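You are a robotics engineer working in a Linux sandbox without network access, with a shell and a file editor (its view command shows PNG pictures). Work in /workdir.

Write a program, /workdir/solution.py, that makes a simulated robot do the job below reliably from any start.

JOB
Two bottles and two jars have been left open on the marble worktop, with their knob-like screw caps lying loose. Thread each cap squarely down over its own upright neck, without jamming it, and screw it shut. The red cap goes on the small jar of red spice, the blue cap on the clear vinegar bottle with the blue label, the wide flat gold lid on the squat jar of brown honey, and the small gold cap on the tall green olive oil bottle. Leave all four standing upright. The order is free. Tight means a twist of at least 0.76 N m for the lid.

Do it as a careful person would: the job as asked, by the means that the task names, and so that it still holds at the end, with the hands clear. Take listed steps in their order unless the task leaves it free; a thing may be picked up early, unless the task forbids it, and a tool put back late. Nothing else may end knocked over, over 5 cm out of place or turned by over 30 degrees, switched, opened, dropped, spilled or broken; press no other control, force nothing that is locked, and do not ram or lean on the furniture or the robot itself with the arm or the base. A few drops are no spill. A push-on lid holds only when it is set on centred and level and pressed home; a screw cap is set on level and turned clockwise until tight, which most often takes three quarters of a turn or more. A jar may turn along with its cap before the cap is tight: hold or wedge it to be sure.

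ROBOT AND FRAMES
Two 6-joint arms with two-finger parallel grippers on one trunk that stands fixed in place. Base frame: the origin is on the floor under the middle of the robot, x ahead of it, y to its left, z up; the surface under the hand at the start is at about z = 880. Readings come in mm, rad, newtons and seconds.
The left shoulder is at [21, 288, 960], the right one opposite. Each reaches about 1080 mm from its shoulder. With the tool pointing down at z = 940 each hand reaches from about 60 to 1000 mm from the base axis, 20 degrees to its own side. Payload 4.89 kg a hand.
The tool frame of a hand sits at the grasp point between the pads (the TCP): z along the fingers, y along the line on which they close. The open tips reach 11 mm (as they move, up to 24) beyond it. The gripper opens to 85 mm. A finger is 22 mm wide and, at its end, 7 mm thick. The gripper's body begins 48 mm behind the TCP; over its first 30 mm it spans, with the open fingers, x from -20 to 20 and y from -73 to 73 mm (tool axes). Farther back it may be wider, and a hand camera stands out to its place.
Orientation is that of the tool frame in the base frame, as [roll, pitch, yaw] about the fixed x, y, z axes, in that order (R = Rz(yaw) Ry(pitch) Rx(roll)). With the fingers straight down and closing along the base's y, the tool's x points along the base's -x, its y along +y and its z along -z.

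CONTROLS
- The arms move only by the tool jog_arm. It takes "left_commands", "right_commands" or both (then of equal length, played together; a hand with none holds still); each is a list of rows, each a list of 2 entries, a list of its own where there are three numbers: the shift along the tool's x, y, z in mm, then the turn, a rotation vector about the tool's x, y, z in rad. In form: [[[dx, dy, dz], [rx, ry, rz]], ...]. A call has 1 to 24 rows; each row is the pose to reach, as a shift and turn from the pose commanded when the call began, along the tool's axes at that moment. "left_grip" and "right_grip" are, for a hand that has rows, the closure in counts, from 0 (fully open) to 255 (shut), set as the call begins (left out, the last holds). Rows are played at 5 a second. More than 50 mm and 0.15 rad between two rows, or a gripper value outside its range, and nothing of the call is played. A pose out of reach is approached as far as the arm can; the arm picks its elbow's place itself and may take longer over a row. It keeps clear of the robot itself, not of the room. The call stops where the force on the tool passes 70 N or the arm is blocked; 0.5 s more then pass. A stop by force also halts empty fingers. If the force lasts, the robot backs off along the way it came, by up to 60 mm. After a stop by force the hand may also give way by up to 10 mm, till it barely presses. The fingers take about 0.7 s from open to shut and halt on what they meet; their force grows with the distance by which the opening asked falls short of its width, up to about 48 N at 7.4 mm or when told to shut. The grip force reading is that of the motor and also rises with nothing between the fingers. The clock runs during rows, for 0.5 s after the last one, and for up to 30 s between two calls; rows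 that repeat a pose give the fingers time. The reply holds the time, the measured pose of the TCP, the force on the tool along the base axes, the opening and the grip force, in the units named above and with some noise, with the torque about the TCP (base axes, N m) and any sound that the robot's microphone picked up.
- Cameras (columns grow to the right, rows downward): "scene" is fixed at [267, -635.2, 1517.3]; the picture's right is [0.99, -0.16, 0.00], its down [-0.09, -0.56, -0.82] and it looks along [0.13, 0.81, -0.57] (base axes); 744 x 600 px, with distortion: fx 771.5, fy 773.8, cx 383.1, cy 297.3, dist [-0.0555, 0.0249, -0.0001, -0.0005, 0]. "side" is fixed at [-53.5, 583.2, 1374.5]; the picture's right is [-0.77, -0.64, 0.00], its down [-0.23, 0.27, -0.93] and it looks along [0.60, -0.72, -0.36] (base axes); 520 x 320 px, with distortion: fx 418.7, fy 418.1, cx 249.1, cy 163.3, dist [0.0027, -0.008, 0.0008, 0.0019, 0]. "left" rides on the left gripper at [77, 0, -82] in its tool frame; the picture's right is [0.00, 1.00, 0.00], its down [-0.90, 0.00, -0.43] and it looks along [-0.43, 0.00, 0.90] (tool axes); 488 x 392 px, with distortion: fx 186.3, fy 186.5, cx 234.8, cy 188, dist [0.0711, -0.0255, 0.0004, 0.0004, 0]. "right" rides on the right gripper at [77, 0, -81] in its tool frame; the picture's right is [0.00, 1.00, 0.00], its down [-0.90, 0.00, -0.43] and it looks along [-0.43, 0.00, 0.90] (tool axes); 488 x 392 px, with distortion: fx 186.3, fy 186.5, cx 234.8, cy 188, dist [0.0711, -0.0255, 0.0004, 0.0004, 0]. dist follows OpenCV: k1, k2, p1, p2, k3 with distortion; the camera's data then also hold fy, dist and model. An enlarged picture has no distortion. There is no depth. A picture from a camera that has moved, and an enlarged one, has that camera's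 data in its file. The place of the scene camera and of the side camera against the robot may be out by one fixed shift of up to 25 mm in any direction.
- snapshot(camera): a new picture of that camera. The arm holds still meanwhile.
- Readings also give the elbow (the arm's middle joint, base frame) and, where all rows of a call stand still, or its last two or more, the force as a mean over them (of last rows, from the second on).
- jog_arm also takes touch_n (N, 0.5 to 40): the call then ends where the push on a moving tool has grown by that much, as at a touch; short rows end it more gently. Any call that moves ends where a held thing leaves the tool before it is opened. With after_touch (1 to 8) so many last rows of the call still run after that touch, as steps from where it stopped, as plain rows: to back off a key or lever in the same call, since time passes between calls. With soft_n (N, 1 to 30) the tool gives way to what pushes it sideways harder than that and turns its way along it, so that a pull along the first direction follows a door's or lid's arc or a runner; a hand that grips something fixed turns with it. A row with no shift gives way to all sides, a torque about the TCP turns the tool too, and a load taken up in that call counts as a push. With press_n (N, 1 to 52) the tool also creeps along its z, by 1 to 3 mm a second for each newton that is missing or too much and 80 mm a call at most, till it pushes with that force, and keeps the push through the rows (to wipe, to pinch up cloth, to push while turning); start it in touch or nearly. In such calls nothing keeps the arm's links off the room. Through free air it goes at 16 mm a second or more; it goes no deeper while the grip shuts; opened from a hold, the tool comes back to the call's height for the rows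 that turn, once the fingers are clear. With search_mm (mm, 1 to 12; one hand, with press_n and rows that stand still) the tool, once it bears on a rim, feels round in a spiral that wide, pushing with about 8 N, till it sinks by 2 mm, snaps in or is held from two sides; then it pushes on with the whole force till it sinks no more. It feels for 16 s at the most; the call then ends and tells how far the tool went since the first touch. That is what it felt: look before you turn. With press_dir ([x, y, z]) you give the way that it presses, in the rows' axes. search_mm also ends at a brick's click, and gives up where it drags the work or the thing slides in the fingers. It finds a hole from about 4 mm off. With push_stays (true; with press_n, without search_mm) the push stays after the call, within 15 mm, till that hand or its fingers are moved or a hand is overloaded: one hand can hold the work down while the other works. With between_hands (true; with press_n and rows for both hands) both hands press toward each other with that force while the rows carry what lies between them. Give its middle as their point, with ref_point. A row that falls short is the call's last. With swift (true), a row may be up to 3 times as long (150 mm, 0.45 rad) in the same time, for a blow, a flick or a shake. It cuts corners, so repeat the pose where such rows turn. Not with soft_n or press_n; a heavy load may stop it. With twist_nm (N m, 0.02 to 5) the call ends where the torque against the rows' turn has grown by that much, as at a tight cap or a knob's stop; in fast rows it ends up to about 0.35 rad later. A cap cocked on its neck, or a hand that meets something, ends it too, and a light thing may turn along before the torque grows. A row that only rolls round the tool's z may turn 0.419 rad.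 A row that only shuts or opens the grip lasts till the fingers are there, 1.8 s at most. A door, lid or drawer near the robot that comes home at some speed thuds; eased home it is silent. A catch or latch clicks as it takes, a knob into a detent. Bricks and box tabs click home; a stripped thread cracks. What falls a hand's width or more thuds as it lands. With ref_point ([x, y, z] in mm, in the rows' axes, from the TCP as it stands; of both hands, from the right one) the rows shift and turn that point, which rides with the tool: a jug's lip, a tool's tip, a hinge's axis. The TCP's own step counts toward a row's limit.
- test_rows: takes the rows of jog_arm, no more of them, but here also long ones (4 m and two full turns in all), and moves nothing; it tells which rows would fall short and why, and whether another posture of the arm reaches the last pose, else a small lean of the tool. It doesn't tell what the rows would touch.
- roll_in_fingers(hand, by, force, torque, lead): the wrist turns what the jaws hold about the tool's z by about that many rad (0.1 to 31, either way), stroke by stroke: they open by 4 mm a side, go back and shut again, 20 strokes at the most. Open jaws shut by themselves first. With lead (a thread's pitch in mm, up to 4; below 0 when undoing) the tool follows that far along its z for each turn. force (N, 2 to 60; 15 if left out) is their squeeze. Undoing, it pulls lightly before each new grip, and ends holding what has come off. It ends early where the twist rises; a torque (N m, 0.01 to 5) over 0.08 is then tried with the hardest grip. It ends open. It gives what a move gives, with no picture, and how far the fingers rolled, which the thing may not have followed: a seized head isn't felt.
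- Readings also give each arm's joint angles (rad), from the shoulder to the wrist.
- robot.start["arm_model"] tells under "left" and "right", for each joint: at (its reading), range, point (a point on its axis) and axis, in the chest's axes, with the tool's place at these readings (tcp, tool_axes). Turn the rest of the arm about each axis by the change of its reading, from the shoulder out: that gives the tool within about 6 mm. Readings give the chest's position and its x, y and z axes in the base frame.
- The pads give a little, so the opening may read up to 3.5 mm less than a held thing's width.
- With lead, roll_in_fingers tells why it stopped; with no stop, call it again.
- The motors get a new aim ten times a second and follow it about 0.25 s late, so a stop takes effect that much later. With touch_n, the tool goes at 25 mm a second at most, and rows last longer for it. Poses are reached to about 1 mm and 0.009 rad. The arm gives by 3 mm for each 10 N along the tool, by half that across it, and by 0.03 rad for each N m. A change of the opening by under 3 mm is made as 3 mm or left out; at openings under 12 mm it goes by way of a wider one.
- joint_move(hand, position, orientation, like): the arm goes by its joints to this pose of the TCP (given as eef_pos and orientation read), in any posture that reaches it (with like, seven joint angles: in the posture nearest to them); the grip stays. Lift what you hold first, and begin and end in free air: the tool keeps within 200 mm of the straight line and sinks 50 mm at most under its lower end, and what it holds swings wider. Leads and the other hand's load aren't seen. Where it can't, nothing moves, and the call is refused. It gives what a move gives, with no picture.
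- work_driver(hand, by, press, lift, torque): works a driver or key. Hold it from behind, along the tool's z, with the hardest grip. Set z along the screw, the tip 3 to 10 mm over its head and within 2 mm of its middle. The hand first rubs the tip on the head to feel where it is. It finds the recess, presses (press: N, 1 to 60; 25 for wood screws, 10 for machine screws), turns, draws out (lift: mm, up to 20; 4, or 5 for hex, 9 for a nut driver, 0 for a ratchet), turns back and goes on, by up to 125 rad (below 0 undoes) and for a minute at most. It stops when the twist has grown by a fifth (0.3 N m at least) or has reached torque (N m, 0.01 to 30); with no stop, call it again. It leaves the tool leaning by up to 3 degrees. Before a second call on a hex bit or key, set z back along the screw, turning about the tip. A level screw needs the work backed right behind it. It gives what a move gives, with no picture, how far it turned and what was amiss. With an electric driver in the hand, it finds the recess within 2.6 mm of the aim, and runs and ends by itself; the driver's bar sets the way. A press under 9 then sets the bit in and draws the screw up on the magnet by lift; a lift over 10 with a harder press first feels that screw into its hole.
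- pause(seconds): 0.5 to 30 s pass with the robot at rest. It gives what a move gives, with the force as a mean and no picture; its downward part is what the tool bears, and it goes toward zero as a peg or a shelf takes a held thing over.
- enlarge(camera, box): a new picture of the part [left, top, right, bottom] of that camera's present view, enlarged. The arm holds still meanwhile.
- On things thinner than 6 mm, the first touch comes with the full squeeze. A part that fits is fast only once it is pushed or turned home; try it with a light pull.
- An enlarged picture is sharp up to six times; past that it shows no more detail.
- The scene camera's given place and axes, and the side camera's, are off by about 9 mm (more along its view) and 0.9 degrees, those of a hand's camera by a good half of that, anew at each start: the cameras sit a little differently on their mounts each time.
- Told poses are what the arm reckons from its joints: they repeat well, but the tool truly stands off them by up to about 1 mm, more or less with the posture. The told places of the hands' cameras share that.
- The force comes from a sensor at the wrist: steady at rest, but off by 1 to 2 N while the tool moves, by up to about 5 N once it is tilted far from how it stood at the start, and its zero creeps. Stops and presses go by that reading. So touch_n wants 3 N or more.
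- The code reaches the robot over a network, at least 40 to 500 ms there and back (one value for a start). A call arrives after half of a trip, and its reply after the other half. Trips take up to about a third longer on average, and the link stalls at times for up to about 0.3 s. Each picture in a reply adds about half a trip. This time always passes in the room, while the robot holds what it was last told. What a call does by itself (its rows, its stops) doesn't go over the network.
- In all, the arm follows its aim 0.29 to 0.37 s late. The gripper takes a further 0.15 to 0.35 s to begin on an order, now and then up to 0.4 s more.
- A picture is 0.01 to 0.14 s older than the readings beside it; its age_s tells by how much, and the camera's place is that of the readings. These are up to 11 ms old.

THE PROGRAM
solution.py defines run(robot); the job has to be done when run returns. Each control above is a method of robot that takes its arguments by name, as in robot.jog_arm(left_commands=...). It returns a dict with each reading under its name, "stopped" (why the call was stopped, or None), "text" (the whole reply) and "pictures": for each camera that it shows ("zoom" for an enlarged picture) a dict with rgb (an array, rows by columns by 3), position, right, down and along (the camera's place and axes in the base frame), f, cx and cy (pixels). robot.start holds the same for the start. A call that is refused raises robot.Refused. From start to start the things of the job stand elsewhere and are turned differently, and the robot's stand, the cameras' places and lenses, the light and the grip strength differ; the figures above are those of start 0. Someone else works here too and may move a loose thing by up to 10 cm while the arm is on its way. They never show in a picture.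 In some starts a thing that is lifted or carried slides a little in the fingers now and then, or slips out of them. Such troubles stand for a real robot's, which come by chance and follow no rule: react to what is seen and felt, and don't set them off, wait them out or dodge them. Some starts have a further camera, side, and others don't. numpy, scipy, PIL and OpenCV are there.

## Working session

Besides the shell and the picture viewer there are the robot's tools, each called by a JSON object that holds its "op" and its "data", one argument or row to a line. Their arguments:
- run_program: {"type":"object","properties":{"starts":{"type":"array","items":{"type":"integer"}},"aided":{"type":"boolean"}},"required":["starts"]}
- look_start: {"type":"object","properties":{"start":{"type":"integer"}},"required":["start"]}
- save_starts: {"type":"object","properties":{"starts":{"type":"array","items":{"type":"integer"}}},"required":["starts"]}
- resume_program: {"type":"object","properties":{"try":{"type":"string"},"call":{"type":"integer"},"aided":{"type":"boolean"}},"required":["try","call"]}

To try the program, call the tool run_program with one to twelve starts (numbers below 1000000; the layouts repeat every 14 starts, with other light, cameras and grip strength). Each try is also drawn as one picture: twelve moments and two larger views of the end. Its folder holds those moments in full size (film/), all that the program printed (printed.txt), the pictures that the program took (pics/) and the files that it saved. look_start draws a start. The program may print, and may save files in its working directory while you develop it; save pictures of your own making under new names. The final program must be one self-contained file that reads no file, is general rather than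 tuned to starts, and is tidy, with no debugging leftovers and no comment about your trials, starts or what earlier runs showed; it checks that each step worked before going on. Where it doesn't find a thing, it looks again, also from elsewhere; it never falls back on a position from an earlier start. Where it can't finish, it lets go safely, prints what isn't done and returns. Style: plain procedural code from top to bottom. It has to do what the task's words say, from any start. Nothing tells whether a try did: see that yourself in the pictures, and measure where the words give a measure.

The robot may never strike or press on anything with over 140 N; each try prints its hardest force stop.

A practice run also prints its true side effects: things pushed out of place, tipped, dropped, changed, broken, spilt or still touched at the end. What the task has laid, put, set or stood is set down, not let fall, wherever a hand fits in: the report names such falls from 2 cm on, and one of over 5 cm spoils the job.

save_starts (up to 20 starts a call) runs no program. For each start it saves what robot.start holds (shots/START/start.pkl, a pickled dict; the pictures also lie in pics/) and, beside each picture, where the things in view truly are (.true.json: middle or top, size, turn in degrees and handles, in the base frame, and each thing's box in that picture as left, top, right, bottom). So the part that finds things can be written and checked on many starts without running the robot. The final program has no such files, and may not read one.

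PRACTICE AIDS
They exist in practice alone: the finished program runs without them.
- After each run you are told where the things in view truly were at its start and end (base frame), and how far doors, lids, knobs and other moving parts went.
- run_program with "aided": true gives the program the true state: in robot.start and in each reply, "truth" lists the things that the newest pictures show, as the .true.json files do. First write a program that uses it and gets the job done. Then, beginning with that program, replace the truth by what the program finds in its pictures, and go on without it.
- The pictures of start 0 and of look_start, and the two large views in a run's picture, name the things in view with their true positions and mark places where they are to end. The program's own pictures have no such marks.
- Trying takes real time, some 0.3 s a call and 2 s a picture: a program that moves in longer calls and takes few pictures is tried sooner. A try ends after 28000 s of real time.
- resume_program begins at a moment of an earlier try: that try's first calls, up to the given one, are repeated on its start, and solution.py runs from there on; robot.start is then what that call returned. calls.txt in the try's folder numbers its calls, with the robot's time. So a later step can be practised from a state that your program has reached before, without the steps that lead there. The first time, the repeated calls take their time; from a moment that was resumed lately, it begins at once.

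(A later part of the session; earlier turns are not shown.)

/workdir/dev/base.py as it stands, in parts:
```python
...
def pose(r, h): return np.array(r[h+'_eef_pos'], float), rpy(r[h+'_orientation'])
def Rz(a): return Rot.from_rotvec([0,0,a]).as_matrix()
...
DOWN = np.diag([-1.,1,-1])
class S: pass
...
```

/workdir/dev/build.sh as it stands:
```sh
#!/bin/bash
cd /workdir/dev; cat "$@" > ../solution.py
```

View /workdir/pics/my_hand_a.png

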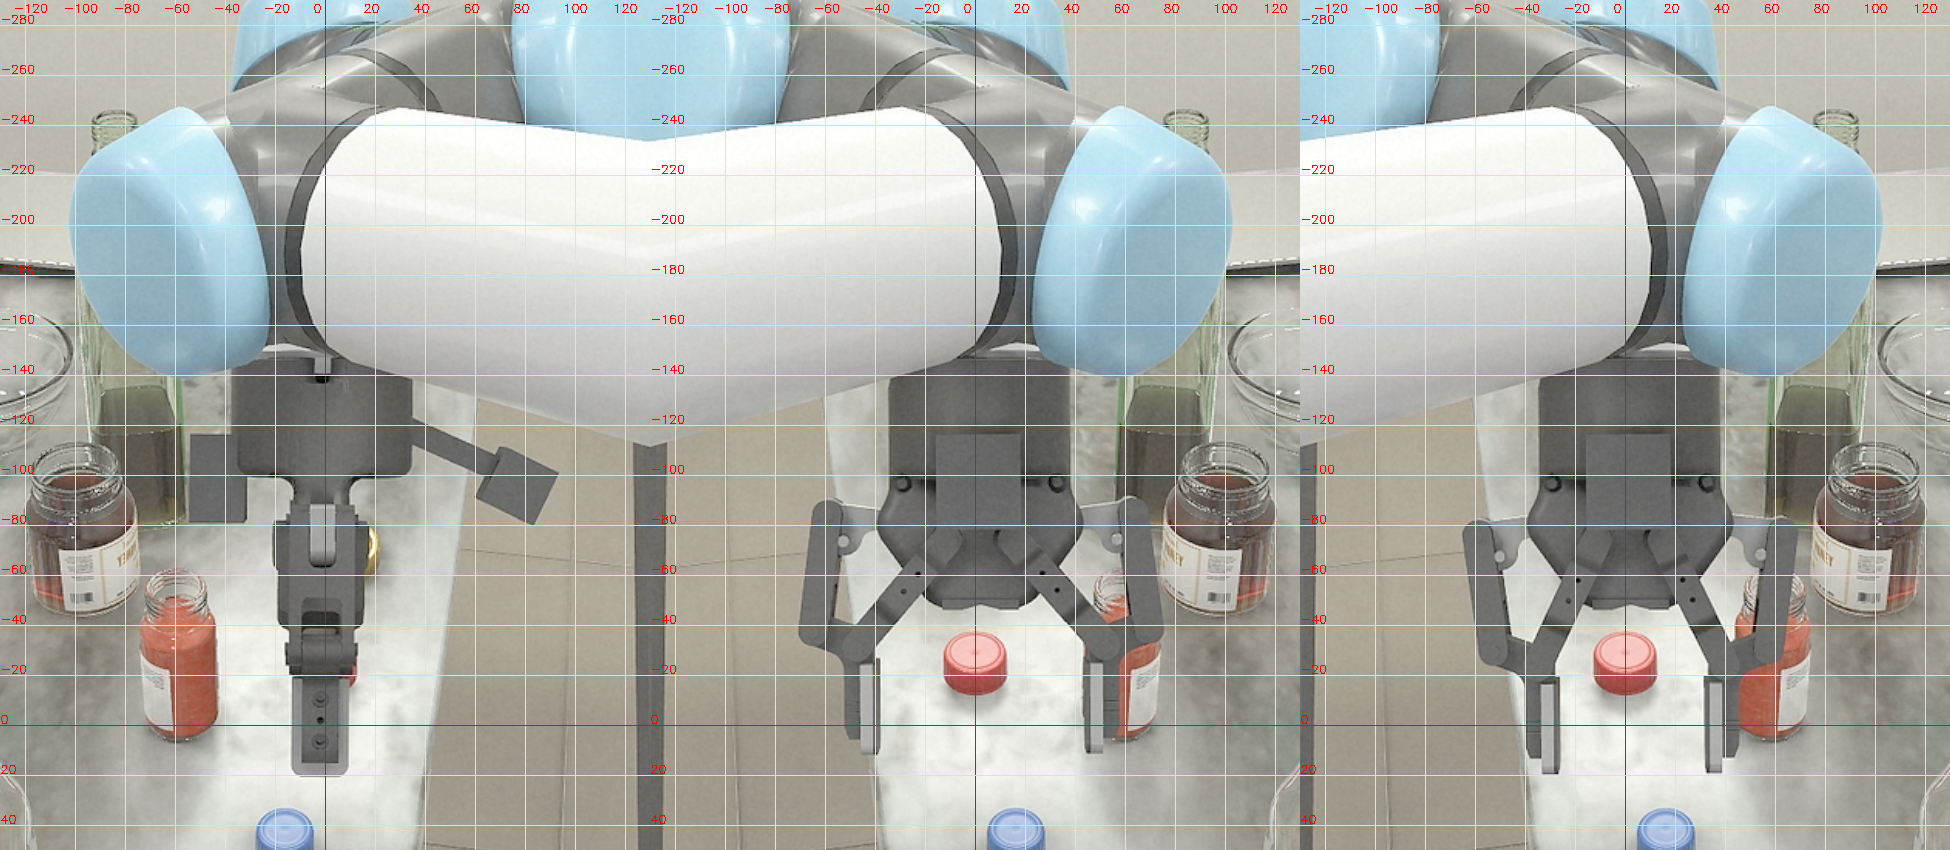

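View /workdir/pics/my_hand_b.png

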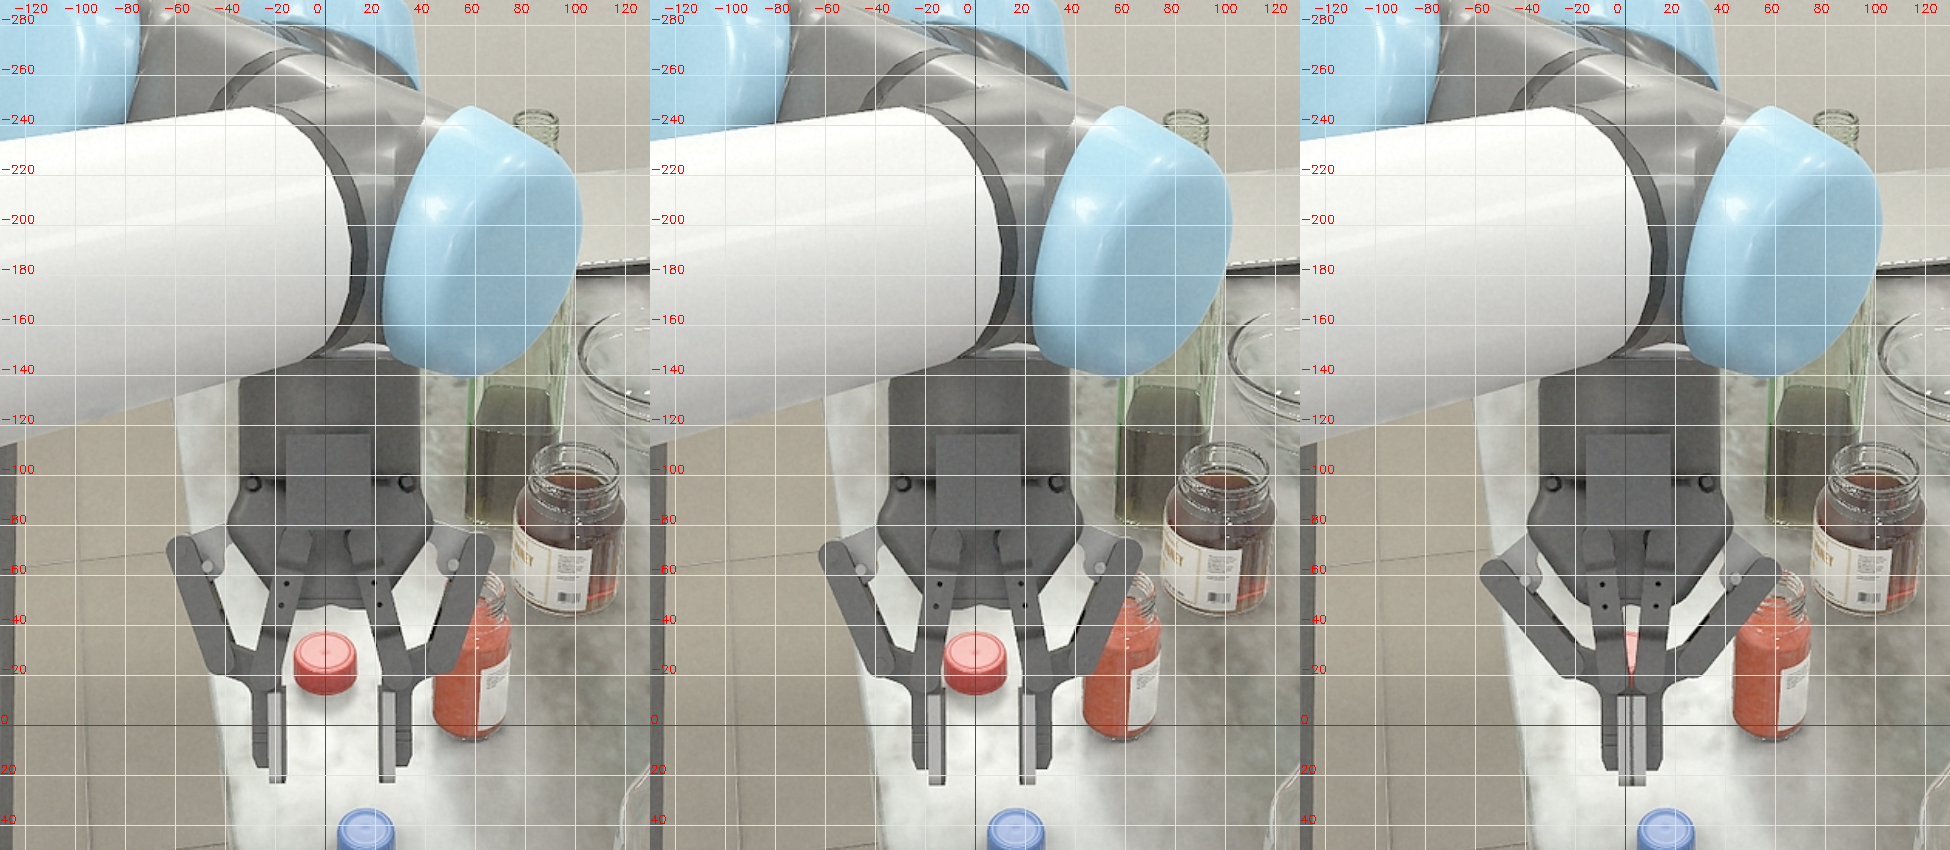

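```bash
cd /workdir/dev && cat > kin.py <<'EOF'
EZ = np.array([0., 0., 1.])
ARM_BASE = np.array([60., 420., 960.])
Q_LOW = np.array([-2.96, -1.65, 0.04, -1.15, -2.96, -3.05])
Q_HIGH = np.array([2.96, 1.95, 2.86, 4.76, 2.96, 3.05])
MIRROR = {'left': np.array([1., 1., 1.]), 'right': np.array([1., -1., 1.])}

def forward(hand, q):
    q = np.atleast_2d(q)
    q1, q2, q3, q4, q5, q6 = (q[:, i:i + 1] for i in range(6))
    out = np.hstack([np.cos(q1), -np.sin(q1), 0 * q1])
    side = np.cross(EZ, out)
    shoulder = ARM_BASE - 138 * side
    knee = shoulder + 425 * (np.sin(q2) * out + np.cos(q2) * EZ)
    elbow = knee + 131 * side
    w1 = elbow + 392 * (np.sin(q2 + q3) * out + np.cos(q2 + q3) * EZ)
    w2 = w1 - 127 * side
    phi = q2 + q3 - q4
    link = np.cos(phi) * out - np.sin(phi) * EZ
    w3 = w2 + 100 * link
    z = -np.cos(q5) * side - np.sin(q5) * (np.sin(phi) * out + np.cos(phi) * EZ)
    x = -np.cos(q6) * link + np.sin(q6) * np.cross(z, link)
    m = MIRROR[hand]
    axes = np.stack([x * m, np.cross(z * m, x * m), z * m], -1)
    rods = [(shoulder, knee, 56, 6), (knee - 15 * side, elbow + 10 * side, 64, 3), (elbow, w1, 46, 9),
            (w1 + 20 * side, w2, 46, 4), (w2 - 20 * link, w3, 46, 4), (w3 - 20 * z, w3 + 115 * z, 42, 6)]
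    centres = np.concatenate([np.linspace(a, b, n, axis=1) for a, b, _, n in rods], 1) * m
    radii = np.concatenate([np.full(n, r) for _, _, r, n in rods])
    return (w3 + 242 * z) * m, axes, centres, radii

def inverse(hand, p, R, flip):
    m = MIRROR[hand]
    p, R = np.atleast_2d(p) * m, np.reshape(R, (-1, 3, 3))
    x, z = R[:, :, 0] * m, R[:, :, 2] * m
    w3 = p - 242 * z - ARM_BASE
    dot = lambda a, b: np.sum(a * b, -1)
    with np.errstate(invalid='ignore', divide='ignore'):
        q1 = -np.arctan2(w3[:, 1], w3[:, 0]) - np.arcsin(134 / np.hypot(w3[:, 0], w3[:, 1]))
        out = np.stack([np.cos(q1), -np.sin(q1), 0 * q1], -1)
        side = np.cross(EZ, out)
        q5 = flip * np.arccos(-dot(z, side))
        phi = np.arctan2(-flip * dot(z, out), -flip * z[:, 2])
        link = np.cos(phi)[:, None] * out - np.sin(phi)[:, None] * EZ
        w2 = w3 - 100 * link
        r, h = dot(w2, out), w2[:, 2]
        q3 = np.arccos((r * r + h * h - 425 ** 2 - 392 ** 2) / (2 * 425 * 392))
        q2 = np.arctan2(r, h) - np.arctan2(392 * np.sin(q3), 425 + 392 * np.cos(q3))
        q4 = (q2 + q3 - phi + 1.3) % (2 * np.pi) - 1.3
        q6 = np.arctan2(dot(x, np.cross(z, link)), -dot(x, link))
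    q = np.stack([q1, q2, q3, q4, q5, q6], -1)
    q[~np.all((q > Q_LOW) & (q < Q_HIGH), -1)] = np.nan
    return q

def tip_reach(gap):
    return 24.4 - 57 + np.sqrt(57 ** 2 - (gap / 2 - 6) ** 2)

def hand_balls(gap):
    w, tip = gap / 2, tip_reach(gap)
    crank = np.array([58., -60 - 0.28 * gap])
    balls = []
    for s in (-1, 1):
        balls += [(x, s * (w + 3.5), tip - 3.5, 4) for x in (-8, 0, 8)]
        balls += [(x, s * (w + 6.5), tip - d, 7) for x in (-5, 5) for d in (12, 23, 34)]
        for x in (-10, 10):
            balls += [(x, s * y, z, 11) for y, z in np.linspace([w + 21, tip - 50], crank, 4)]
            balls += [(x, s * y, z, 11) for y, z in np.linspace([w + 8, tip - 47], [16, -64], 3)]
        balls += [(0, s * 12, -67, 21), (0, s * 26, -83, 20)]
        balls += [(-43, s * 6, z, 13) for z in (-91, -107)]
    balls += [(26 * np.cos(a), 26 * np.sin(a), -110, 14) for a in np.arange(8) * np.pi / 4]
    balls += [(79, 0, -96, 22), (55, 0, -112, 10)]
    return np.array(balls)

def joints(r, hand):
    return np.delete(np.array(r[hand + '_joint angles'], float), 2)
EOF
cat > t1.py <<'EOF'
from base import *
exec(open('kin.py').read())
import glob
for f in sorted(glob.glob('../shots/*/start.pkl'))[:6]:
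    s=pickle.load(open(f,'rb'))
    for h in ('left','right'):
        q=joints(s,h); p,R,_,_=forward(h,q); P,RR=pose(s,h)
        print(h,(p[0]-P).round(1), Rot.from_matrix(R[0].T@RR).magnitude().round(4), (inverse(h,P,RR,1)[0]-q).round(3), s['arm_model'][h]['point'][0])
for r,_ in pickle.load(open('../runs/003_start0/e2.pkl','rb'))[:2]:
    h='right';s=r
    q=joints(s,h); p,R,_,_=forward(h,q); P,RR=pose(s,h)
    print(h,(p[0]-P).round(1), Rot.from_matrix(R[0].T@RR).magnitude().round(4), (inverse(h,P,RR,1)[0]-q).round(3))
# pole
def ray(c,u,v):
    n=cv2.undistortPoints(np.array([[[u,v]]],float),np.array([[c['f'],0,c['cx']],[0,c['fy'],c['cy']],[0,0,1]]),c['dist'])[0,0]
    return c['right']*n[0]+c['down']*n[1]+c['along']
for n,u,v in ((19,(1580-1240)*1.2,(728-500)*1.2),(5,(802-620)*1.2,(779-500)*1.2),(17,478*1.2,(793-500)*1.2)):
    c=pickle.load(open(f'../shots/{n}/start.pkl','rb'))['pictures']['scene']; d=ray(c,u,v); print(c['position']+d*(800-c['position'][2])/d[2])
EOF
python3 t1.py
```

```text
Traceback (most recent call last):
  File "/workdir/dev/t1.py", line 8, in <module>
    print(h,(p[0]-P).round(1), Rot.from_matrix(R[0].T@RR).magnitude().round(4), (inverse(h,P,RR,1)[0]-q).round(3), s['arm_model'][h]['point'][0])
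                               ^^^^^^^^^^^^^^^^^^^^^^^^^^^^^^^^^^^^^^^^^^^^
AttributeError: 'float' object has no attribute 'round'
```

```bash
cd /workdir/dev && sed -i 's/Rot.from_matrix(R\[0\].T@RR).magnitude().round(4)/round(Rot.from_matrix(R[0].T@RR).magnitude(),4)/' t1.py && python3 t1.py
```

```text
left [-0.2 -0.1  0.4] 0.001 [ 0.    -0.001  0.002  0.002  0.001  0.001] [60.0, 420.0, 0.0]
right [0.4 0.2 0. ] 0.0016 [ 0.    -0.    -0.    -0.002  0.     0.001] [60.0, -420.0, 0.0]
left [-0.3  0.2 -0.5] 0.0028 [-0.    -0.    -0.001  0.001 -0.001 -0.002] [60.0, 420.0, 0.0]
right [-0.2  0.1  0.2] 0.0007 [-0.    -0.     0.001  0.001  0.     0.   ] [60.0, -420.0, 0.0]
left [-0.1  0.2  0.2] 0.0009 [ 0.    -0.     0.001  0.001 -0.     0.001] [60.0, 420.0, 0.0]
right [-0.5 -0.2  0.6] 0.0022 [ 0.     0.002 -0.     0.     0.     0.002] [60.0, -420.0, 0.0]
left [-0.2 -0.1 -0.1] 0.0006 [-0.     0.    -0.001 -0.     0.     0.   ] [60.0, 420.0, 0.0]
right [-0.5 -0.3  0.1] 0.0016 [ 0.     0.001 -0.001  0.001 -0.     0.002] [60.0, -420.0, 0.0]
left [-0.5 -0.3  0.9] 0.0021 [-0.     0.001  0.001  0.001  0.001 -0.001] [60.0, 420.0, 0.0]
right [ 0.  -0.   0.3] 0.0014 [ 0.     0.001 -0.    -0.001  0.     0.001] [60.0, -420.0, 0.0]
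left [ 0.4 -0.1 -0.6] 0.0019 [ 0.    -0.001 -0.     0.     0.    -0.   ] [60.0, 420.0, 0.0]
right [-0.4  0.5  0.3] 0.0019 [-0.001 -0.     0.001  0.001  0.001  0.   ] [60.0, -420.0, 0.0]
right [-0.2  0.2  0.3] 0.0014 [-0.     0.     0.001  0.001  0.001 -0.002]
right [ 0.5  0.1 -0.1] 0.0012 [ 0.    -0.001  0.001  0.    -0.    -0.001]
[-41.5026785  -13.63899047 800.        ]
[-84.28038401   8.07406838 800.        ]
[-73.06497255   8.69067743 800.        ]
```

```bash
cd /workdir/dev && cat > plan0.py <<'EOF'
TABLE = 880.
KIND = {
 'spice':   dict(profile=[(22, 82), (19, 100)], height=100, cap=(39, 18), width=43, grips=(48, 58)),
 'honey':   dict(profile=[(35, 78), (29, 96)], height=96, cap=(60, 14), width=70, grips=(42, 52)),
 'vinegar': dict(profile=[(33, 165), (26, 190), (17, 233)], height=233, cap=(32, 18), width=66, grips=(70, 100, 125)),
 'oil':     dict(profile=[(41, 210), (28, 228), (16, 288)], height=288, cap=(30, 20), width=62, grips=(80, 120, 160)),
}
def other(h): return 'left' if h == 'right' else 'right'
def balls_of(hand, q, gap):
    p, R, c, r = forward(hand, q)
    hb = hand_balls(gap)
    return np.concatenate([p[:, None] + np.einsum('nij,kj->nki', R, hb[:, :3]), c], 1), np.concatenate([hb[:, 3], r])
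def room_clear(c, r, posts):
    d = c[..., 2] - TABLE - r
    for x, y, rad, top in posts:
        a = np.hypot(c[..., 0] - x, c[..., 1] - y) - rad
        b = c[..., 2] - top
        d = np.minimum(d, np.hypot(np.maximum(a, 0), np.maximum(b, 0)) + np.minimum(np.maximum(a, b), 0) - r)
    return d.min(-1)
def posts_of(places, skip=()):
    P = [(-70, 0, 40, 2000)]
    for k, xy in places.items():
        if k in skip: continue
        if k.endswith('cap'):
            d, h = KIND[k[:-4]]['cap']; P.append((xy[0], xy[1], d / 2, TABLE + h))
        else:
            P += [(xy[0], xy[1], r, TABLE + h) for r, h in KIND[k]['profile']]
    return P
def side_axes(az, tilt, up):
    z = np.array([np.cos(az) * np.cos(tilt), np.sin(az) * np.cos(tilt), -np.sin(tilt)])
    y = up * np.array([np.sin(az), -np.cos(az), 0])
    return np.column_stack([np.cross(y, z), y, z])
EOF
cat > t2.py <<'EOF'
from base import *
exec(open('kin.py').read()); exec(open('plan0.py').read())
from scipy.spatial.distance import cdist
places=dict(spice=(447,-11),honey=(536,95),vinegar=(492,-223),oil=(522,183),spice_cap=(370,40),vinegar_cap=(370,-100),honey_cap=(380,150),oil_cap=(370,250))
for k,K in KIND.items():
  for capper in ('left','right'):
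    holder=other(capper); xy=np.array(places[k],float)
    rolls=np.radians(np.arange(-180,180,10))
    top=np.array([*xy,TABLE+K['height']-12+tip_reach(K['cap'][0])])
    qc=inverse(capper,np.tile(top,(36,1)),np.array([Rz(a)@DOWN for a in rolls]),1)
    cc,rc=balls_of(capper,qc,K['cap'][0]+8)
    clc=room_clear(cc,rc,posts_of(places,[k,k+'_cap']))
    print(k,capper,'cap clear',np.nan_to_num(clc,nan=-99).astype(int))
    res=[]
    azs=np.radians(np.arange(-80,81,20)) if k!='oil' else np.radians([-20,70])
    for az in azs:
     for tilt in np.radians([5,10,15,25,35]):
      for up in (1,-1):
       for h in K['grips']:
        for flip in (1,-1):
            R=side_axes(az,tilt,up); p=np.array([*xy,TABLE+h])-R[:,2]*(tip_reach(K['width'])-14)
            q=inverse(holder,p-np.array([0,40,80])[:,None]*R[:,2],np.tile(R,(3,1,1)),flip)
            if np.isnan(q).any() or abs(np.sin(q[:,4])).min()<0.3: continue
            c,r=balls_of(holder,q,min(85,K['width']+25))
            cl=room_clear(c,r,posts_of(places,[k,k+'_cap'])).min()
            if cl<5: continue
            d=np.array([(cdist(c[0],cc[i])-r[:,None]-rc).min() if np.isfinite(clc[i]) else -99 for i in range(36)])
            res.append((np.minimum(np.minimum(d,clc),cl).clip(-10,25).mean(),np.degrees(az),np.degrees(tilt),up,h,flip,cl,d.min(),d.max(),*q[0]))
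    res=np.array(sorted(res,reverse=True)); np.set_printoptions(suppress=True,linewidth=200,precision=1)
    if len(res): print(len(res)); print(res[:4]); print(res[res[:,5]==1][:2])
EOF
python3 t2.py 2>&1 | grep -v Warn
```

```text
spice left cap clear [ 24  24  24  24  24  24  24  24  24  24  24  24  24  24  24  24  24  24
  24  24  24  24  24  24  24  24  24  24  24  24  24  24  24 -99  24  24]
101
[[  nan -80.   35.    1.   48.    1.    7.7 -99.  -51.8   0.9   0.7   1.3   1.3   2.3  -0.6]
 [  nan -80.   35.    1.   58.    1.    8.8 -99.  -54.2   0.9   0.6   1.3   1.2   2.3  -0.6]
 [  nan -80.   35.   -1.   48.    1.    7.7 -99.  -51.8   0.9   0.7   1.3   1.3   2.3   2.5]
 [  nan -80.   35.   -1.   58.    1.    8.8 -99.  -54.2   0.9   0.6   1.3   1.2   2.3   2.5]]
[[  nan -80.   35.    1.   48.    1.    7.7 -99.  -51.8   0.9   0.7   1.3   1.3   2.3  -0.6]
 [  nan -80.   35.    1.   58.    1.    8.8 -99.  -54.2   0.9   0.6   1.3   1.2   2.3  -0.6]]
spice right cap clear [ 24  24  24 -99  24  24  24  24  24  24  24  24  24  24  24  24  24  24  24  24  24  24  24  24  24  24  24  24  24  24  24  24  24  24  24  24]
100
[[  nan -80.   35.    1.   48.    1.    7.7 -99.   -0.8   0.3   0.3   2.3   3.2   0.7   2.2]
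 [  nan -80.   35.    1.   58.    1.    8.8 -99.   -0.9   0.3   0.3   2.3   3.1   0.7   2.2]
 [  nan -80.   35.   -1.   48.    1.    7.7 -99.   12.3   0.3   0.3   2.3   3.2   0.7  -0.9]
 [  nan -80.   35.   -1.   58.    1.    8.8 -99.    8.5   0.3   0.3   2.3   3.1   0.7  -0.9]]
[[  nan -80.   35.    1.   48.    1.    7.7 -99.   -0.8   0.3   0.3   2.3   3.2   0.7   2.2]
 [  nan -80.   35.    1.   58.    1.    8.8 -99.   -0.9   0.3   0.3   2.3   3.1   0.7   2.2]]
honey left cap clear [-21 -19 -21 -18 -11  -2  -6 -19 -32 -33 -39 -32 -30 -17  -3  -4 -13 -19 -21 -19 -21 -18 -11  -2   2  -2  -6  -8  -7  -8  -6  -2   3  -4 -99 -19]
honey right cap clear [-21 -19 -21 -18 -99  -2  -6 -19 -32 -33 -39 -32 -30 -17  -3  -4 -13 -19 -21 -19 -21 -18 -11  -2   2  -2  -6  -8  -7  -8  -6  -2   3  -4 -13 -19]
vinegar left cap clear [ 24  24  24  24  24  24  24  24  24  24  24  24  24  24  24  24  24  24  24  24  24  24  24  24  24  24  24  24  24  24  24 -99  24  24  24  24]
225
[[  nan -80.   15.    1.  125.    1.   19.9 -99.    0.9   0.6   0.4   1.7   1.1   2.6  -0.5]
 [  nan -80.   25.    1.  100.    1.   24.  -99.   -2.1   0.6   0.4   1.8   1.4   2.6  -0.8]
 [  nan -80.   25.    1.  125.    1.   24.  -99.  -13.7   0.6   0.3   1.7   1.4   2.6  -0.8]
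 [  nan -80.   25.   -1.  125.    1.    7.4 -99.  -13.7   0.6   0.3   1.7   1.4   2.6   2.4]]
[[  nan -80.   15.    1.  125.    1.   19.9 -99.    0.9   0.6   0.4   1.7   1.1   2.6  -0.5]
 [  nan -80.   25.    1.  100.    1.   24.  -99.   -2.1   0.6   0.4   1.8   1.4   2.6  -0.8]]
vinegar right cap clear [ 24 -99  24  24  24  24  24  24  24  24  24  24  24  24  24  24  24  24  24  24  24  24  24  24  24  24  24  24  24  24  24  24  24  24  24  24]
171
[[  nan -80.   25.    1.  125.   -1.   14.6 -99.   29.4   0.6   0.6   1.3  -0.3  -0.9  -0.4]
 [  nan -80.   25.   -1.  125.   -1.    7.4 -99.   48.7   0.6   0.6   1.3  -0.3  -0.9   2.7]
 [  nan -80.   35.    1.   70.   -1.   14.5 -99.   23.8   0.6   0.7   1.2  -0.5  -1.   -0.5]
 [  nan -80.   35.    1.  100.   -1.   24.  -99.   10.9   0.6   0.7   1.1  -0.5  -1.   -0.5]]
[[  nan -60.   15.    1.  125.    1.   11.8 -99.   45.7   0.7   0.7   1.8   3.8   1.2   3. ]
 [  nan -60.   15.   -1.  125.    1.   11.8 -99.   64.9   0.7   0.7   1.8   3.8   1.2  -0.1]]
oil left cap clear [ 24  24  24  24  24  24  24  24  24  24  24  24  24  24  24  24  24  24  24  24  24  24  24  24  24  24  24  24  24  24  24  24  24  24  24 -99]
23
[[  nan -20.   25.    1.   80.    1.   12.  -99.   76.    1.    0.8   1.4   2.6   2.7  -2. ]
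 [  nan -20.   25.    1.  120.    1.   24.  -99.   45.5   1.    0.7   1.4   2.5   2.7  -2. ]
 [  nan -20.   25.    1.  160.    1.   24.  -99.   29.    1.    0.7   1.4   2.4   2.7  -2. ]
 [  nan -20.   25.   -1.   80.    1.   12.  -99.  119.2   1.    0.8   1.4   2.6   2.7   1.1]]
[[  nan -20.   25.    1.   80.    1.   12.  -99.   76.    1.    0.8   1.4   2.6   2.7  -2. ]
 [  nan -20.   25.    1.  120.    1.   24.  -99.   45.5   1.    0.7   1.4   2.5   2.7  -2. ]]
oil right cap clear [ 24  24  24  24 -99  24  24  24  24  24  24  24  24  24  24  24  24  24  24  24  24  24  24  24  24  24  24  24  24  24  24  24  24  24  24  24]
50
[[  nan -20.    5.    1.   80.   -1.   12.4 -99.  117.2   0.1   0.    2.4   0.8  -1.3  -0. ]
 [  nan -20.    5.    1.  120.   -1.   23.8 -99.   88.4   0.1  -0.1   2.4   0.6  -1.3  -0. ]
 [  nan -20.    5.    1.  160.   -1.   24.  -99.   68.2   0.1  -0.2   2.3   0.5  -1.3  -0. ]
 [  nan -20.    5.   -1.  160.    1.   16.  -99.   92.7   0.1   0.4   2.6   4.5   1.3  -0. ]]
[[  nan -20.    5.   -1.  160.    1.   16.  -99.   92.7   0.1   0.4   2.6   4.5   1.3  -0. ]
 [  nan -20.   10.   -1.  160.    1.   24.  -99.   84.1   0.1   0.3   2.6   4.3   1.3  -0. ]]
```

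```bash
cd /workdir/dev && cat > mot0.py <<'EOF'
from scipy.spatial.distance import cdist
def init(robot):
    S.robot = robot; S.r = robot.start
def note(r):
    S.r = r; return r
def go(h, p, R, grip=None, step=40., ang=0.14, hold=0, **kw):
    p0,R0 = pose(S.r,h)
    d = R0.T@(np.array(p)-p0); w = Rot.from_matrix(R0.T@R).as_rotvec()
    n = max(1,int(np.ceil(max(np.linalg.norm(d)/step, np.linalg.norm(w)/ang))))
    assert n+hold<=24, n
    rows=[[(d*k/n).tolist(), (w*k/n).tolist()] for k in list(range(1,n+1))+[n]*hold]
    a={h+'_commands':rows}
    if grip is not None: a[h+'_grip']=int(grip)
    r=note(S.robot.jog_arm(**a,**kw))
    if r['stopped']: print('STOP',r['stopped'])
    return r
def rel(h, rows, grip=None, **kw):
    a={h+'_commands':rows}
    if grip is not None: a[h+'_grip']=int(grip)
    r=note(S.robot.jog_arm(**a,**kw))
    if r['stopped']: print('STOP',r['stopped'])
    return r
def cnt(g): return int(round(255*(1-g/85)))
def show(tag,h):
    r=S.r; print(tag, r['clock'], r[h+'_eef_pos'], r[h+'_orientation'], 'F',r[h+'_force'],'T',r[h+'_wrist_torque'],'gap',r[h+'_finger_gap'],r[h+'_gripper_force'], '| holder F', r[other(h)+'_force'], 'T', r[other(h)+'_wrist_torque'], r[other(h)+'_finger_gap'],
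      [l for l in r['text'].split('\n') if not l.startswith(('left_','right_','chest','clock','left joints','right joints'))])
def jplan(h, goal, posts, margin=12):
    oc,orr=balls_of(other(h),joints(S.r,other(h)),S.r[other(h)+'_finger_gap']); gap=S.r[h+'_finger_gap']
    def free(a,b):
        q=np.linspace(a,b,2+int(np.abs(b-a).max()/0.03)); c,r=balls_of(h,q,gap)
        if room_clear(c,r,posts).min()<margin: return False
        return (cdist(c.reshape(-1,3),oc[0])-np.tile(r,len(q))[:,None]-orr).min()>margin+10
    q0=joints(S.r,h); rng=np.random.default_rng(0)
    if free(q0,goal): return [q0,goal]
    for i in range(3000):
        m=(q0+goal)/2+rng.normal(size=6)*0.5*(1+i/500)*np.array([.5,.5,.7,1,1,1])
        if np.all((m>Q_LOW)&(m<Q_HIGH)) and free(m,m) and free(q0,m) and free(m,goal): return [q0,m,goal]
    raise Exception('no path')
def jmove(h, goal, posts):
    path=jplan(h,goal,posts)
    for a,b in zip(path,path[1:]):
        for q in np.linspace(a,b,2+int(np.abs(b-a).max()/0.8))[1:]:
            p,R,_,_=forward(h,q); t=S.r['clock']
            r=note(S.robot.joint_move(hand=h,position=p[0].tolist(),orientation=Rot.from_matrix(R[0]).as_euler('xyz').tolist(),like=np.insert(q,2,0).tolist()))
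            print('jm',round(r['clock']-t,1),(joints(r,h)-q).round(3),r['stopped'])
EOF
cat > e3.py <<'EOF'
def run(robot):
    init(robot)
    places=dict(spice=(447,-11),honey=(536,95),vinegar=(492,-223),oil=(522,183),spice_cap=(370,40),vinegar_cap=(370,-100),honey_cap=(380,150),oil_cap=(370,250))
    k='vinegar'; K=KIND[k]; cap='right'; hol='left'; xy=np.array(places[k],float); cxy=places[k+'_cap']
    posts=posts_of(places)
    go(hol,[300,330,1350],DOWN)
    R0=Rz(0)@DOWN
    go(cap,[*cxy,1200],R0,grip=cnt(K['cap'][0]+20))
    go(cap,[*cxy,950],R0)
    z=TABLE+2+tip_reach(K['cap'][0])
    go(cap,[*cxy,z],R0,step=15,hold=2); show('at cap',cap)
    go(cap,[*cxy,z],R0,hold=2); show('at cap',cap)
    robot.snapshot(camera=cap)
    rel(cap,[[[0,0,0],[0,0,0]]],grip=255); show('grip',cap)
    go(cap,[*cxy,1200],R0); show('up',cap)
    robot.snapshot(camera=cap)
    go(cap,[*xy,1200],R0)
    R=side_axes(np.radians(-50),np.radians(20),1); p=np.array([*xy,TABLE+125])-R[:,2]*(tip_reach(K['width'])-16)
    q=inverse(hol,p-80*R[:,2],R,-1)[0]; print(q)
    c,r=balls_of(hol,q,85); print(room_clear(c,r,posts))
    jmove(hol,q,posts)
    go(hol,p,R,step=20,hold=2); show('holder',hol)
    rel(hol,[[[0,0,0],[0,0,0]]],grip=255); show('holder grip',hol)
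    z=TABLE+K['height']+8+tip_reach(K['cap'][0])-2
    go(cap,[*xy,z+10],R0,hold=2); go(cap,[*xy,z],R0,hold=2); show('above',cap)
    robot.snapshot(camera=cap); robot.snapshot(camera='scene'); robot.snapshot(camera=hol)
    go(cap,[*xy,z-30],R0,step=2,touch_n=4); show('touch',cap)
    robot.snapshot(camera=cap)
    print(S.r['text'])
EOF
./build.sh base.py kin.py plan0.py mot0.py e3.py
```

```text
(no output)
```

{"op": "run_program", "data": {
  "starts": [0],
  "aided": true
}}

```text
start 0: the program ran to its end; ended at 37 s after 24 calls; force stops 0; side effects: vinegar is still touched; vinegar/cap is still touched; picture: runs/004_start0/film.png
truly, at the start (base frame, mm): spice jar middle [447.0, -11.0, 930.0], turned 130.0 degrees; honey jar middle [536.0, 95.0, 928.0], turned -90.0 degrees; bottle of white vinegar middle [492.0, -223.0, 996.0], turned 58.0 degrees; olive oil bottle middle [522.0, 183.0, 1024.0], turned -110.0 degrees; lid middle [370.0, -100.0, 889.0], turned 90.0 degrees
truly, at the end (base frame, mm): spice jar middle [447.0, -11.0, 930.0], turned 130.0 degrees; honey jar middle [536.0, 95.0, 928.0], turned -90.0 degrees; bottle of white vinegar middle [492.0, -223.0, 997.0], turned 58.0 degrees; olive oil bottle middle [522.0, 183.0, 1024.0], turned -110.0 degrees; lid middle [492.0, -223.0, 1111.0], turned 99.0 degrees; egg middle [629.0, -246.0, 904.0], turned 77.0 degrees; egg middle [630.0, -191.0, 904.0], turned 77.0 degrees; egg dish middle [665.0, -210.0, 894.0], turned 90.0 degrees; granite pestle middle [570.0, -385.0, 898.0], turned 90.0 degrees; egg middle [696.0, -245.0, 904.0], turned 78.0 degrees; egg middle [696.0, -192.0, 904.0], turned 80.0 degrees; granite mortar middle [657.0, -385.0, 913.0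], turned 90.0 degrees; lid middle [370.0, 40.0, 889.0], turned 90.0 degrees; salt mill top middle [610.0, -510.0, 1009.0], turned to 0.0 degrees (shut 0.0, open 360.0); salt mill middle [610.0, -510.0, 934.0], turned 90.0 degrees; peeled garlic clove middle [784.0, -363.0, 893.0], turned 84.0 degrees
truly, parts that move: salt mill top turns from 0 (shut) to 360 (open) degrees: 0 at the start, 0 to 0 on the way, 0 at the end; pepper mill top turns from 0 (shut) to 360 (open) degrees: 0 at the start, 0 to 0 on the way, 0 at the end
0.02] 85.1 []
up 13.8 [369.2, -99.6, 1200.2] [3.141, 0.002, 3.14] F [-0.2, 0.5, -0.5] T [-0.06, -0.03, -0.01] gap 31.7 47.4 | holder F [0.2, 0.5, -0.8] T [-0.02, 0.01, -0.02] 85.1 []
[ 0.76059119  0.30736864  1.67134068  0.0568196  -1.46550765 -0.03847367]
[24.]
jm 1.7 [ 0.002  0.001 -0.002 -0.002  0.002  0.003] None
jm 1.7 [-0.001  0.003 -0.003 -0.006  0.003 -0.001] None
jm 1.8 [-0.001 -0.001  0.002  0.017  0.007  0.011] None
jm 1.7 [-0.001  0.001 -0.001  0.003  0.003  0.   ] None
jm 1.8 [-0.002 -0.002  0.005  0.006  0.005 -0.002] None
holder 27.1 [491.1, -221.6, 1004.5] [3.141, -1.221, -0.868] F [-2.5, -0.4, 0.4] T [0.12, -0.14, 0.25] gap 85.1 0.1 | holder F [0.0, 0.0, -0.3] T [0.01, 0.01, 0.02] 31.7 []
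holder grip 29.4 [491.2, -221.4, 1004.7] [3.14, -1.221, -0.866] F [-2.3, -0.8, 0.8] T [0.22, -0.11, 0.22] gap 64.0 47.2 | holder F [0.1, 0.1, 0.0] T [-0.01, 0.03, 0.01] 31.7 []
above 32.5 [491.8, -222.8, 1142.5] [-3.14, 0.0, -3.138] F [0.0, 0.7, 0.3] T [-0.1, 0.0, 0.01] gap 31.4 47.8 | holder F [-2.8, -0.1, 0.8] T [0.13, -0.14, 0.23] 64.0 []
STOP stopped in row 11 (right hand): the force on the tool changed by as much as was asked; the commanded pose now lies on the row's line, as far along as the tool got
touch 36.4 [492.4, -222.8, 1126.3] [-3.14, 0.0, -3.14] F [0.7, 0.3, 0.5] T [-0.05, 0.01, -0.03] gap 31.4 47.7 | holder F [-2.9, -1.8, 0.5] T [0.09, -0.14, 0.28] 64.0 ["stopped in row 11 (right hand): the force on the tool changed by as much as was asked; the commanded pose now lies on the row's line, as far along as the tool got"]
clock: 36.4
left_eef_pos: [491.1, -221.6, 1004.7]
left_orientation: [3.138, -1.222, -0.864]
left_force: [-2.9, -1.8, 0.5]
left_wrist_torque: [0.09, -0.14, 0.28]
left_finger_gap: 64.0
left_gripper_force: 46.9
left_joint angles: [0.778, 0.499, 0.0, 1.468, 0.047, -1.489, -0.03]
left_elbow: [199.8, 271.8, 1332.9]
right_eef_pos: [492.4, -222.8, 1126.3]
right_orientation: [-3.14, 0.0, -3.14]
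right_force: [0.7, 0.3, 0.5]
right_wrist_torque: [-0.05, 0.01, -0.03]
right_finger_gap: 31.4
right_gripper_force: 47.7
right_joint angles: [0.143, -0.084, 0.0, 1.693, 1.609, 1.573, 0.141]
right_elbow: [24.0, -417.9, 1383.9]
right joints allow a turn about the tool's z of: [2.793, -3.142]
chest position: [-0.2, 0.1, 959.9]
chest axes: [[1.0, 0.0, 0.0], [0.0, 1.0, 0.0], [0.0, 0.0, 1.0]]
stopped in row 11 (right hand): the force on the tool changed by as much as was asked; the commanded pose now lies on the row's line, as far along as the tool got
```

```bash
cd /workdir; head -4 runs/004_start0/printed.txt; cat runs/004_start0/calls.txt | tr '\n' ';'; ls runs/004_start0/pics; cat > dev/sheet.py <<'EOF'
import sys,cv2,numpy as np
out=sys.argv[1]; cols=int(sys.argv[2]); fs=sys.argv[3:]
W,H=488,392
ims=[]
for f in fs:
    im=cv2.resize(cv2.imread(f),(W,H),interpolation=cv2.INTER_AREA); cv2.putText(im,'/'.join(f.split('/')[-3:]).replace('pics/','')[:-4],(4,14),0,.45,(0,0,255),1); ims.append(im)
while len(ims)%cols: ims.append(np.zeros((H,W,3),'u1'))
cv2.imwrite(out,np.vstack([np.hstack(ims[i:i+cols]) for i in range(0,len(ims),cols)]))
EOF
python3 dev/sheet.py pics/my_s.png 3 $(ls runs/004_start0/pics/*.png | grep -v 000_)
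```

```text
at cap 7.3 [370.3, -100.0, 905.2] [-3.14, -0.002, -3.139] F [-0.1, 0.3, 0.0] T [-0.03, -0.01, 0.01] gap 52.5 0.1 | holder F [0.0, 0.6, -1.5] T [-0.03, -0.03, -0.02] 85.1 []
at cap 8.8 [370.3, -100.1, 905.3] [3.134, 0.0, 3.133] F [0.2, 0.0, 0.3] T [0.01, 0.03, 0.01] gap 52.5 0.0 | holder F [-0.1, 0.6, -1.5] T [-0.02, -0.02, -0.01] 85.1 []
grip 11.4 [370.3, -100.1, 905.3] [3.134, 0.002, 3.133] F [0.0, 0.5, 0.5] T [-0.05, 0.02, 0.01] gap 31.7 47.8 | holder F [-0.1, 0.4, -1.7] T [0.0, -0.02, -0.02] 85.1 []
up 13.8 [369.2, -99.6, 1200.2] [3.141, 0.002, 3.14] F [-0.2, 0.5, -0.5] T [-0.06, -0.03, -0.01] gap 31.7 47.4 | holder F [0.2, 0.5, -0.8] T [-0.02, 0.01, -0.02] 85.1 []
1 1.6 s jog_arm;2 3.2 s jog_arm;3 5.5 s jog_arm;4 7.3 s jog_arm;5 8.8 s jog_arm;6 9.0 s snapshot;7 11.4 s jog_arm;8 13.8 s jog_arm;9 14.0 s snapshot;10 16.2 s jog_arm;11 17.9 s joint_move;12 19.6 s joint_move;13 21.4 s joint_move;14 23.1 s joint_move;15 24.9 s joint_move;16 27.1 s jog_arm;17 29.4 s jog_arm;18 31.1 s jog_arm;19 32.5 s jog_arm;20 32.7 s snapshot;21 33.0 s snapshot;22 33.3 s snapshot;23 36.4 s jog_arm;24 36.5 s snapshot;000_left.json
000_left.png
000_right.json
000_right.png
000_scene.json
000_scene.png
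000_side.json
000_side.png
007_right.json
007_right.png
011_right.json
011_right.png
025_right.json
025_right.png
026_scene.json
026_scene.png
027_left.json
027_left.png
029_right.json
029_right.png
```

View /workdir/pics/my_s.png

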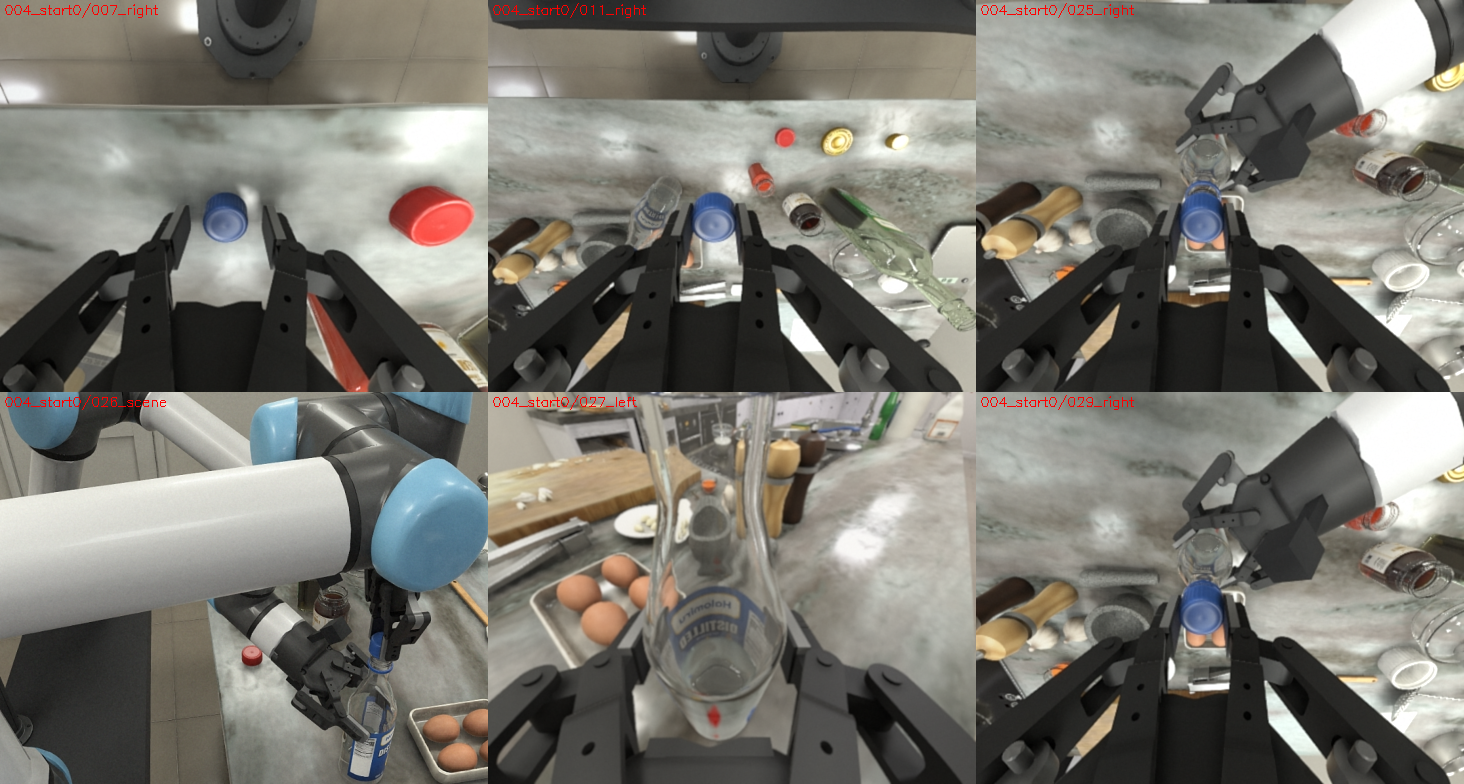

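```bash
cd /workdir/dev && cat > e4.py <<'EOF'
def brief(tag,h):
    r=S.r; o=other(h)
    tr=[(t['centre'],t['yaw'],t['tilt']) for t in r.get('truth',[]) if t['name']=='lid' and t['centre'][2]>900]
    print(tag, r[h+'_eef_pos'], r[h+'_orientation'], 'F',r[h+'_force'],'Tz',r[h+'_wrist_torque'][2],'gap',r[h+'_finger_gap'],'| F', r[o+'_force'], 'Tz', r[o+'_wrist_torque'][2], tr,
      [l for l in r['text'].split('\n') if not l.startswith(('left_','right_','chest','clock','left joints','right joints','stopped'))])
def run(robot):
    init(robot)
    h='right'
    rel(h,[[[0,0,0],[0,0,0]]]*5,press_n=6); brief('press',h)
    for i in range(9):
        rel(h,[[[0,0,0],[0,0,0.1*k]] for k in (1,2,3,3)],press_n=6,twist_nm=1.0); brief(i,h)
    for s in range(3):
        rel(h,[[[0,0,0],[0,0,0]]],grip=cnt(42)); brief('open',h)
        rel(h,[[[0,0,0],[0,0,-0.4*k]] for k in range(1,8)]); brief('back',h)
        rel(h,[[[0,0,0],[0,0,0]]],grip=255); brief('shut',h)
        for i in range(9):
            r=rel(h,[[[0,0,0],[0,0,0.1*k]] for k in (1,2,3,3)],press_n=6,twist_nm=1.0); brief(i,h)
            if abs(r[h+'_wrist_torque'][2])>1.0: return
EOF
./build.sh base.py kin.py plan0.py mot0.py e4.py
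```

```text
(no output)
```

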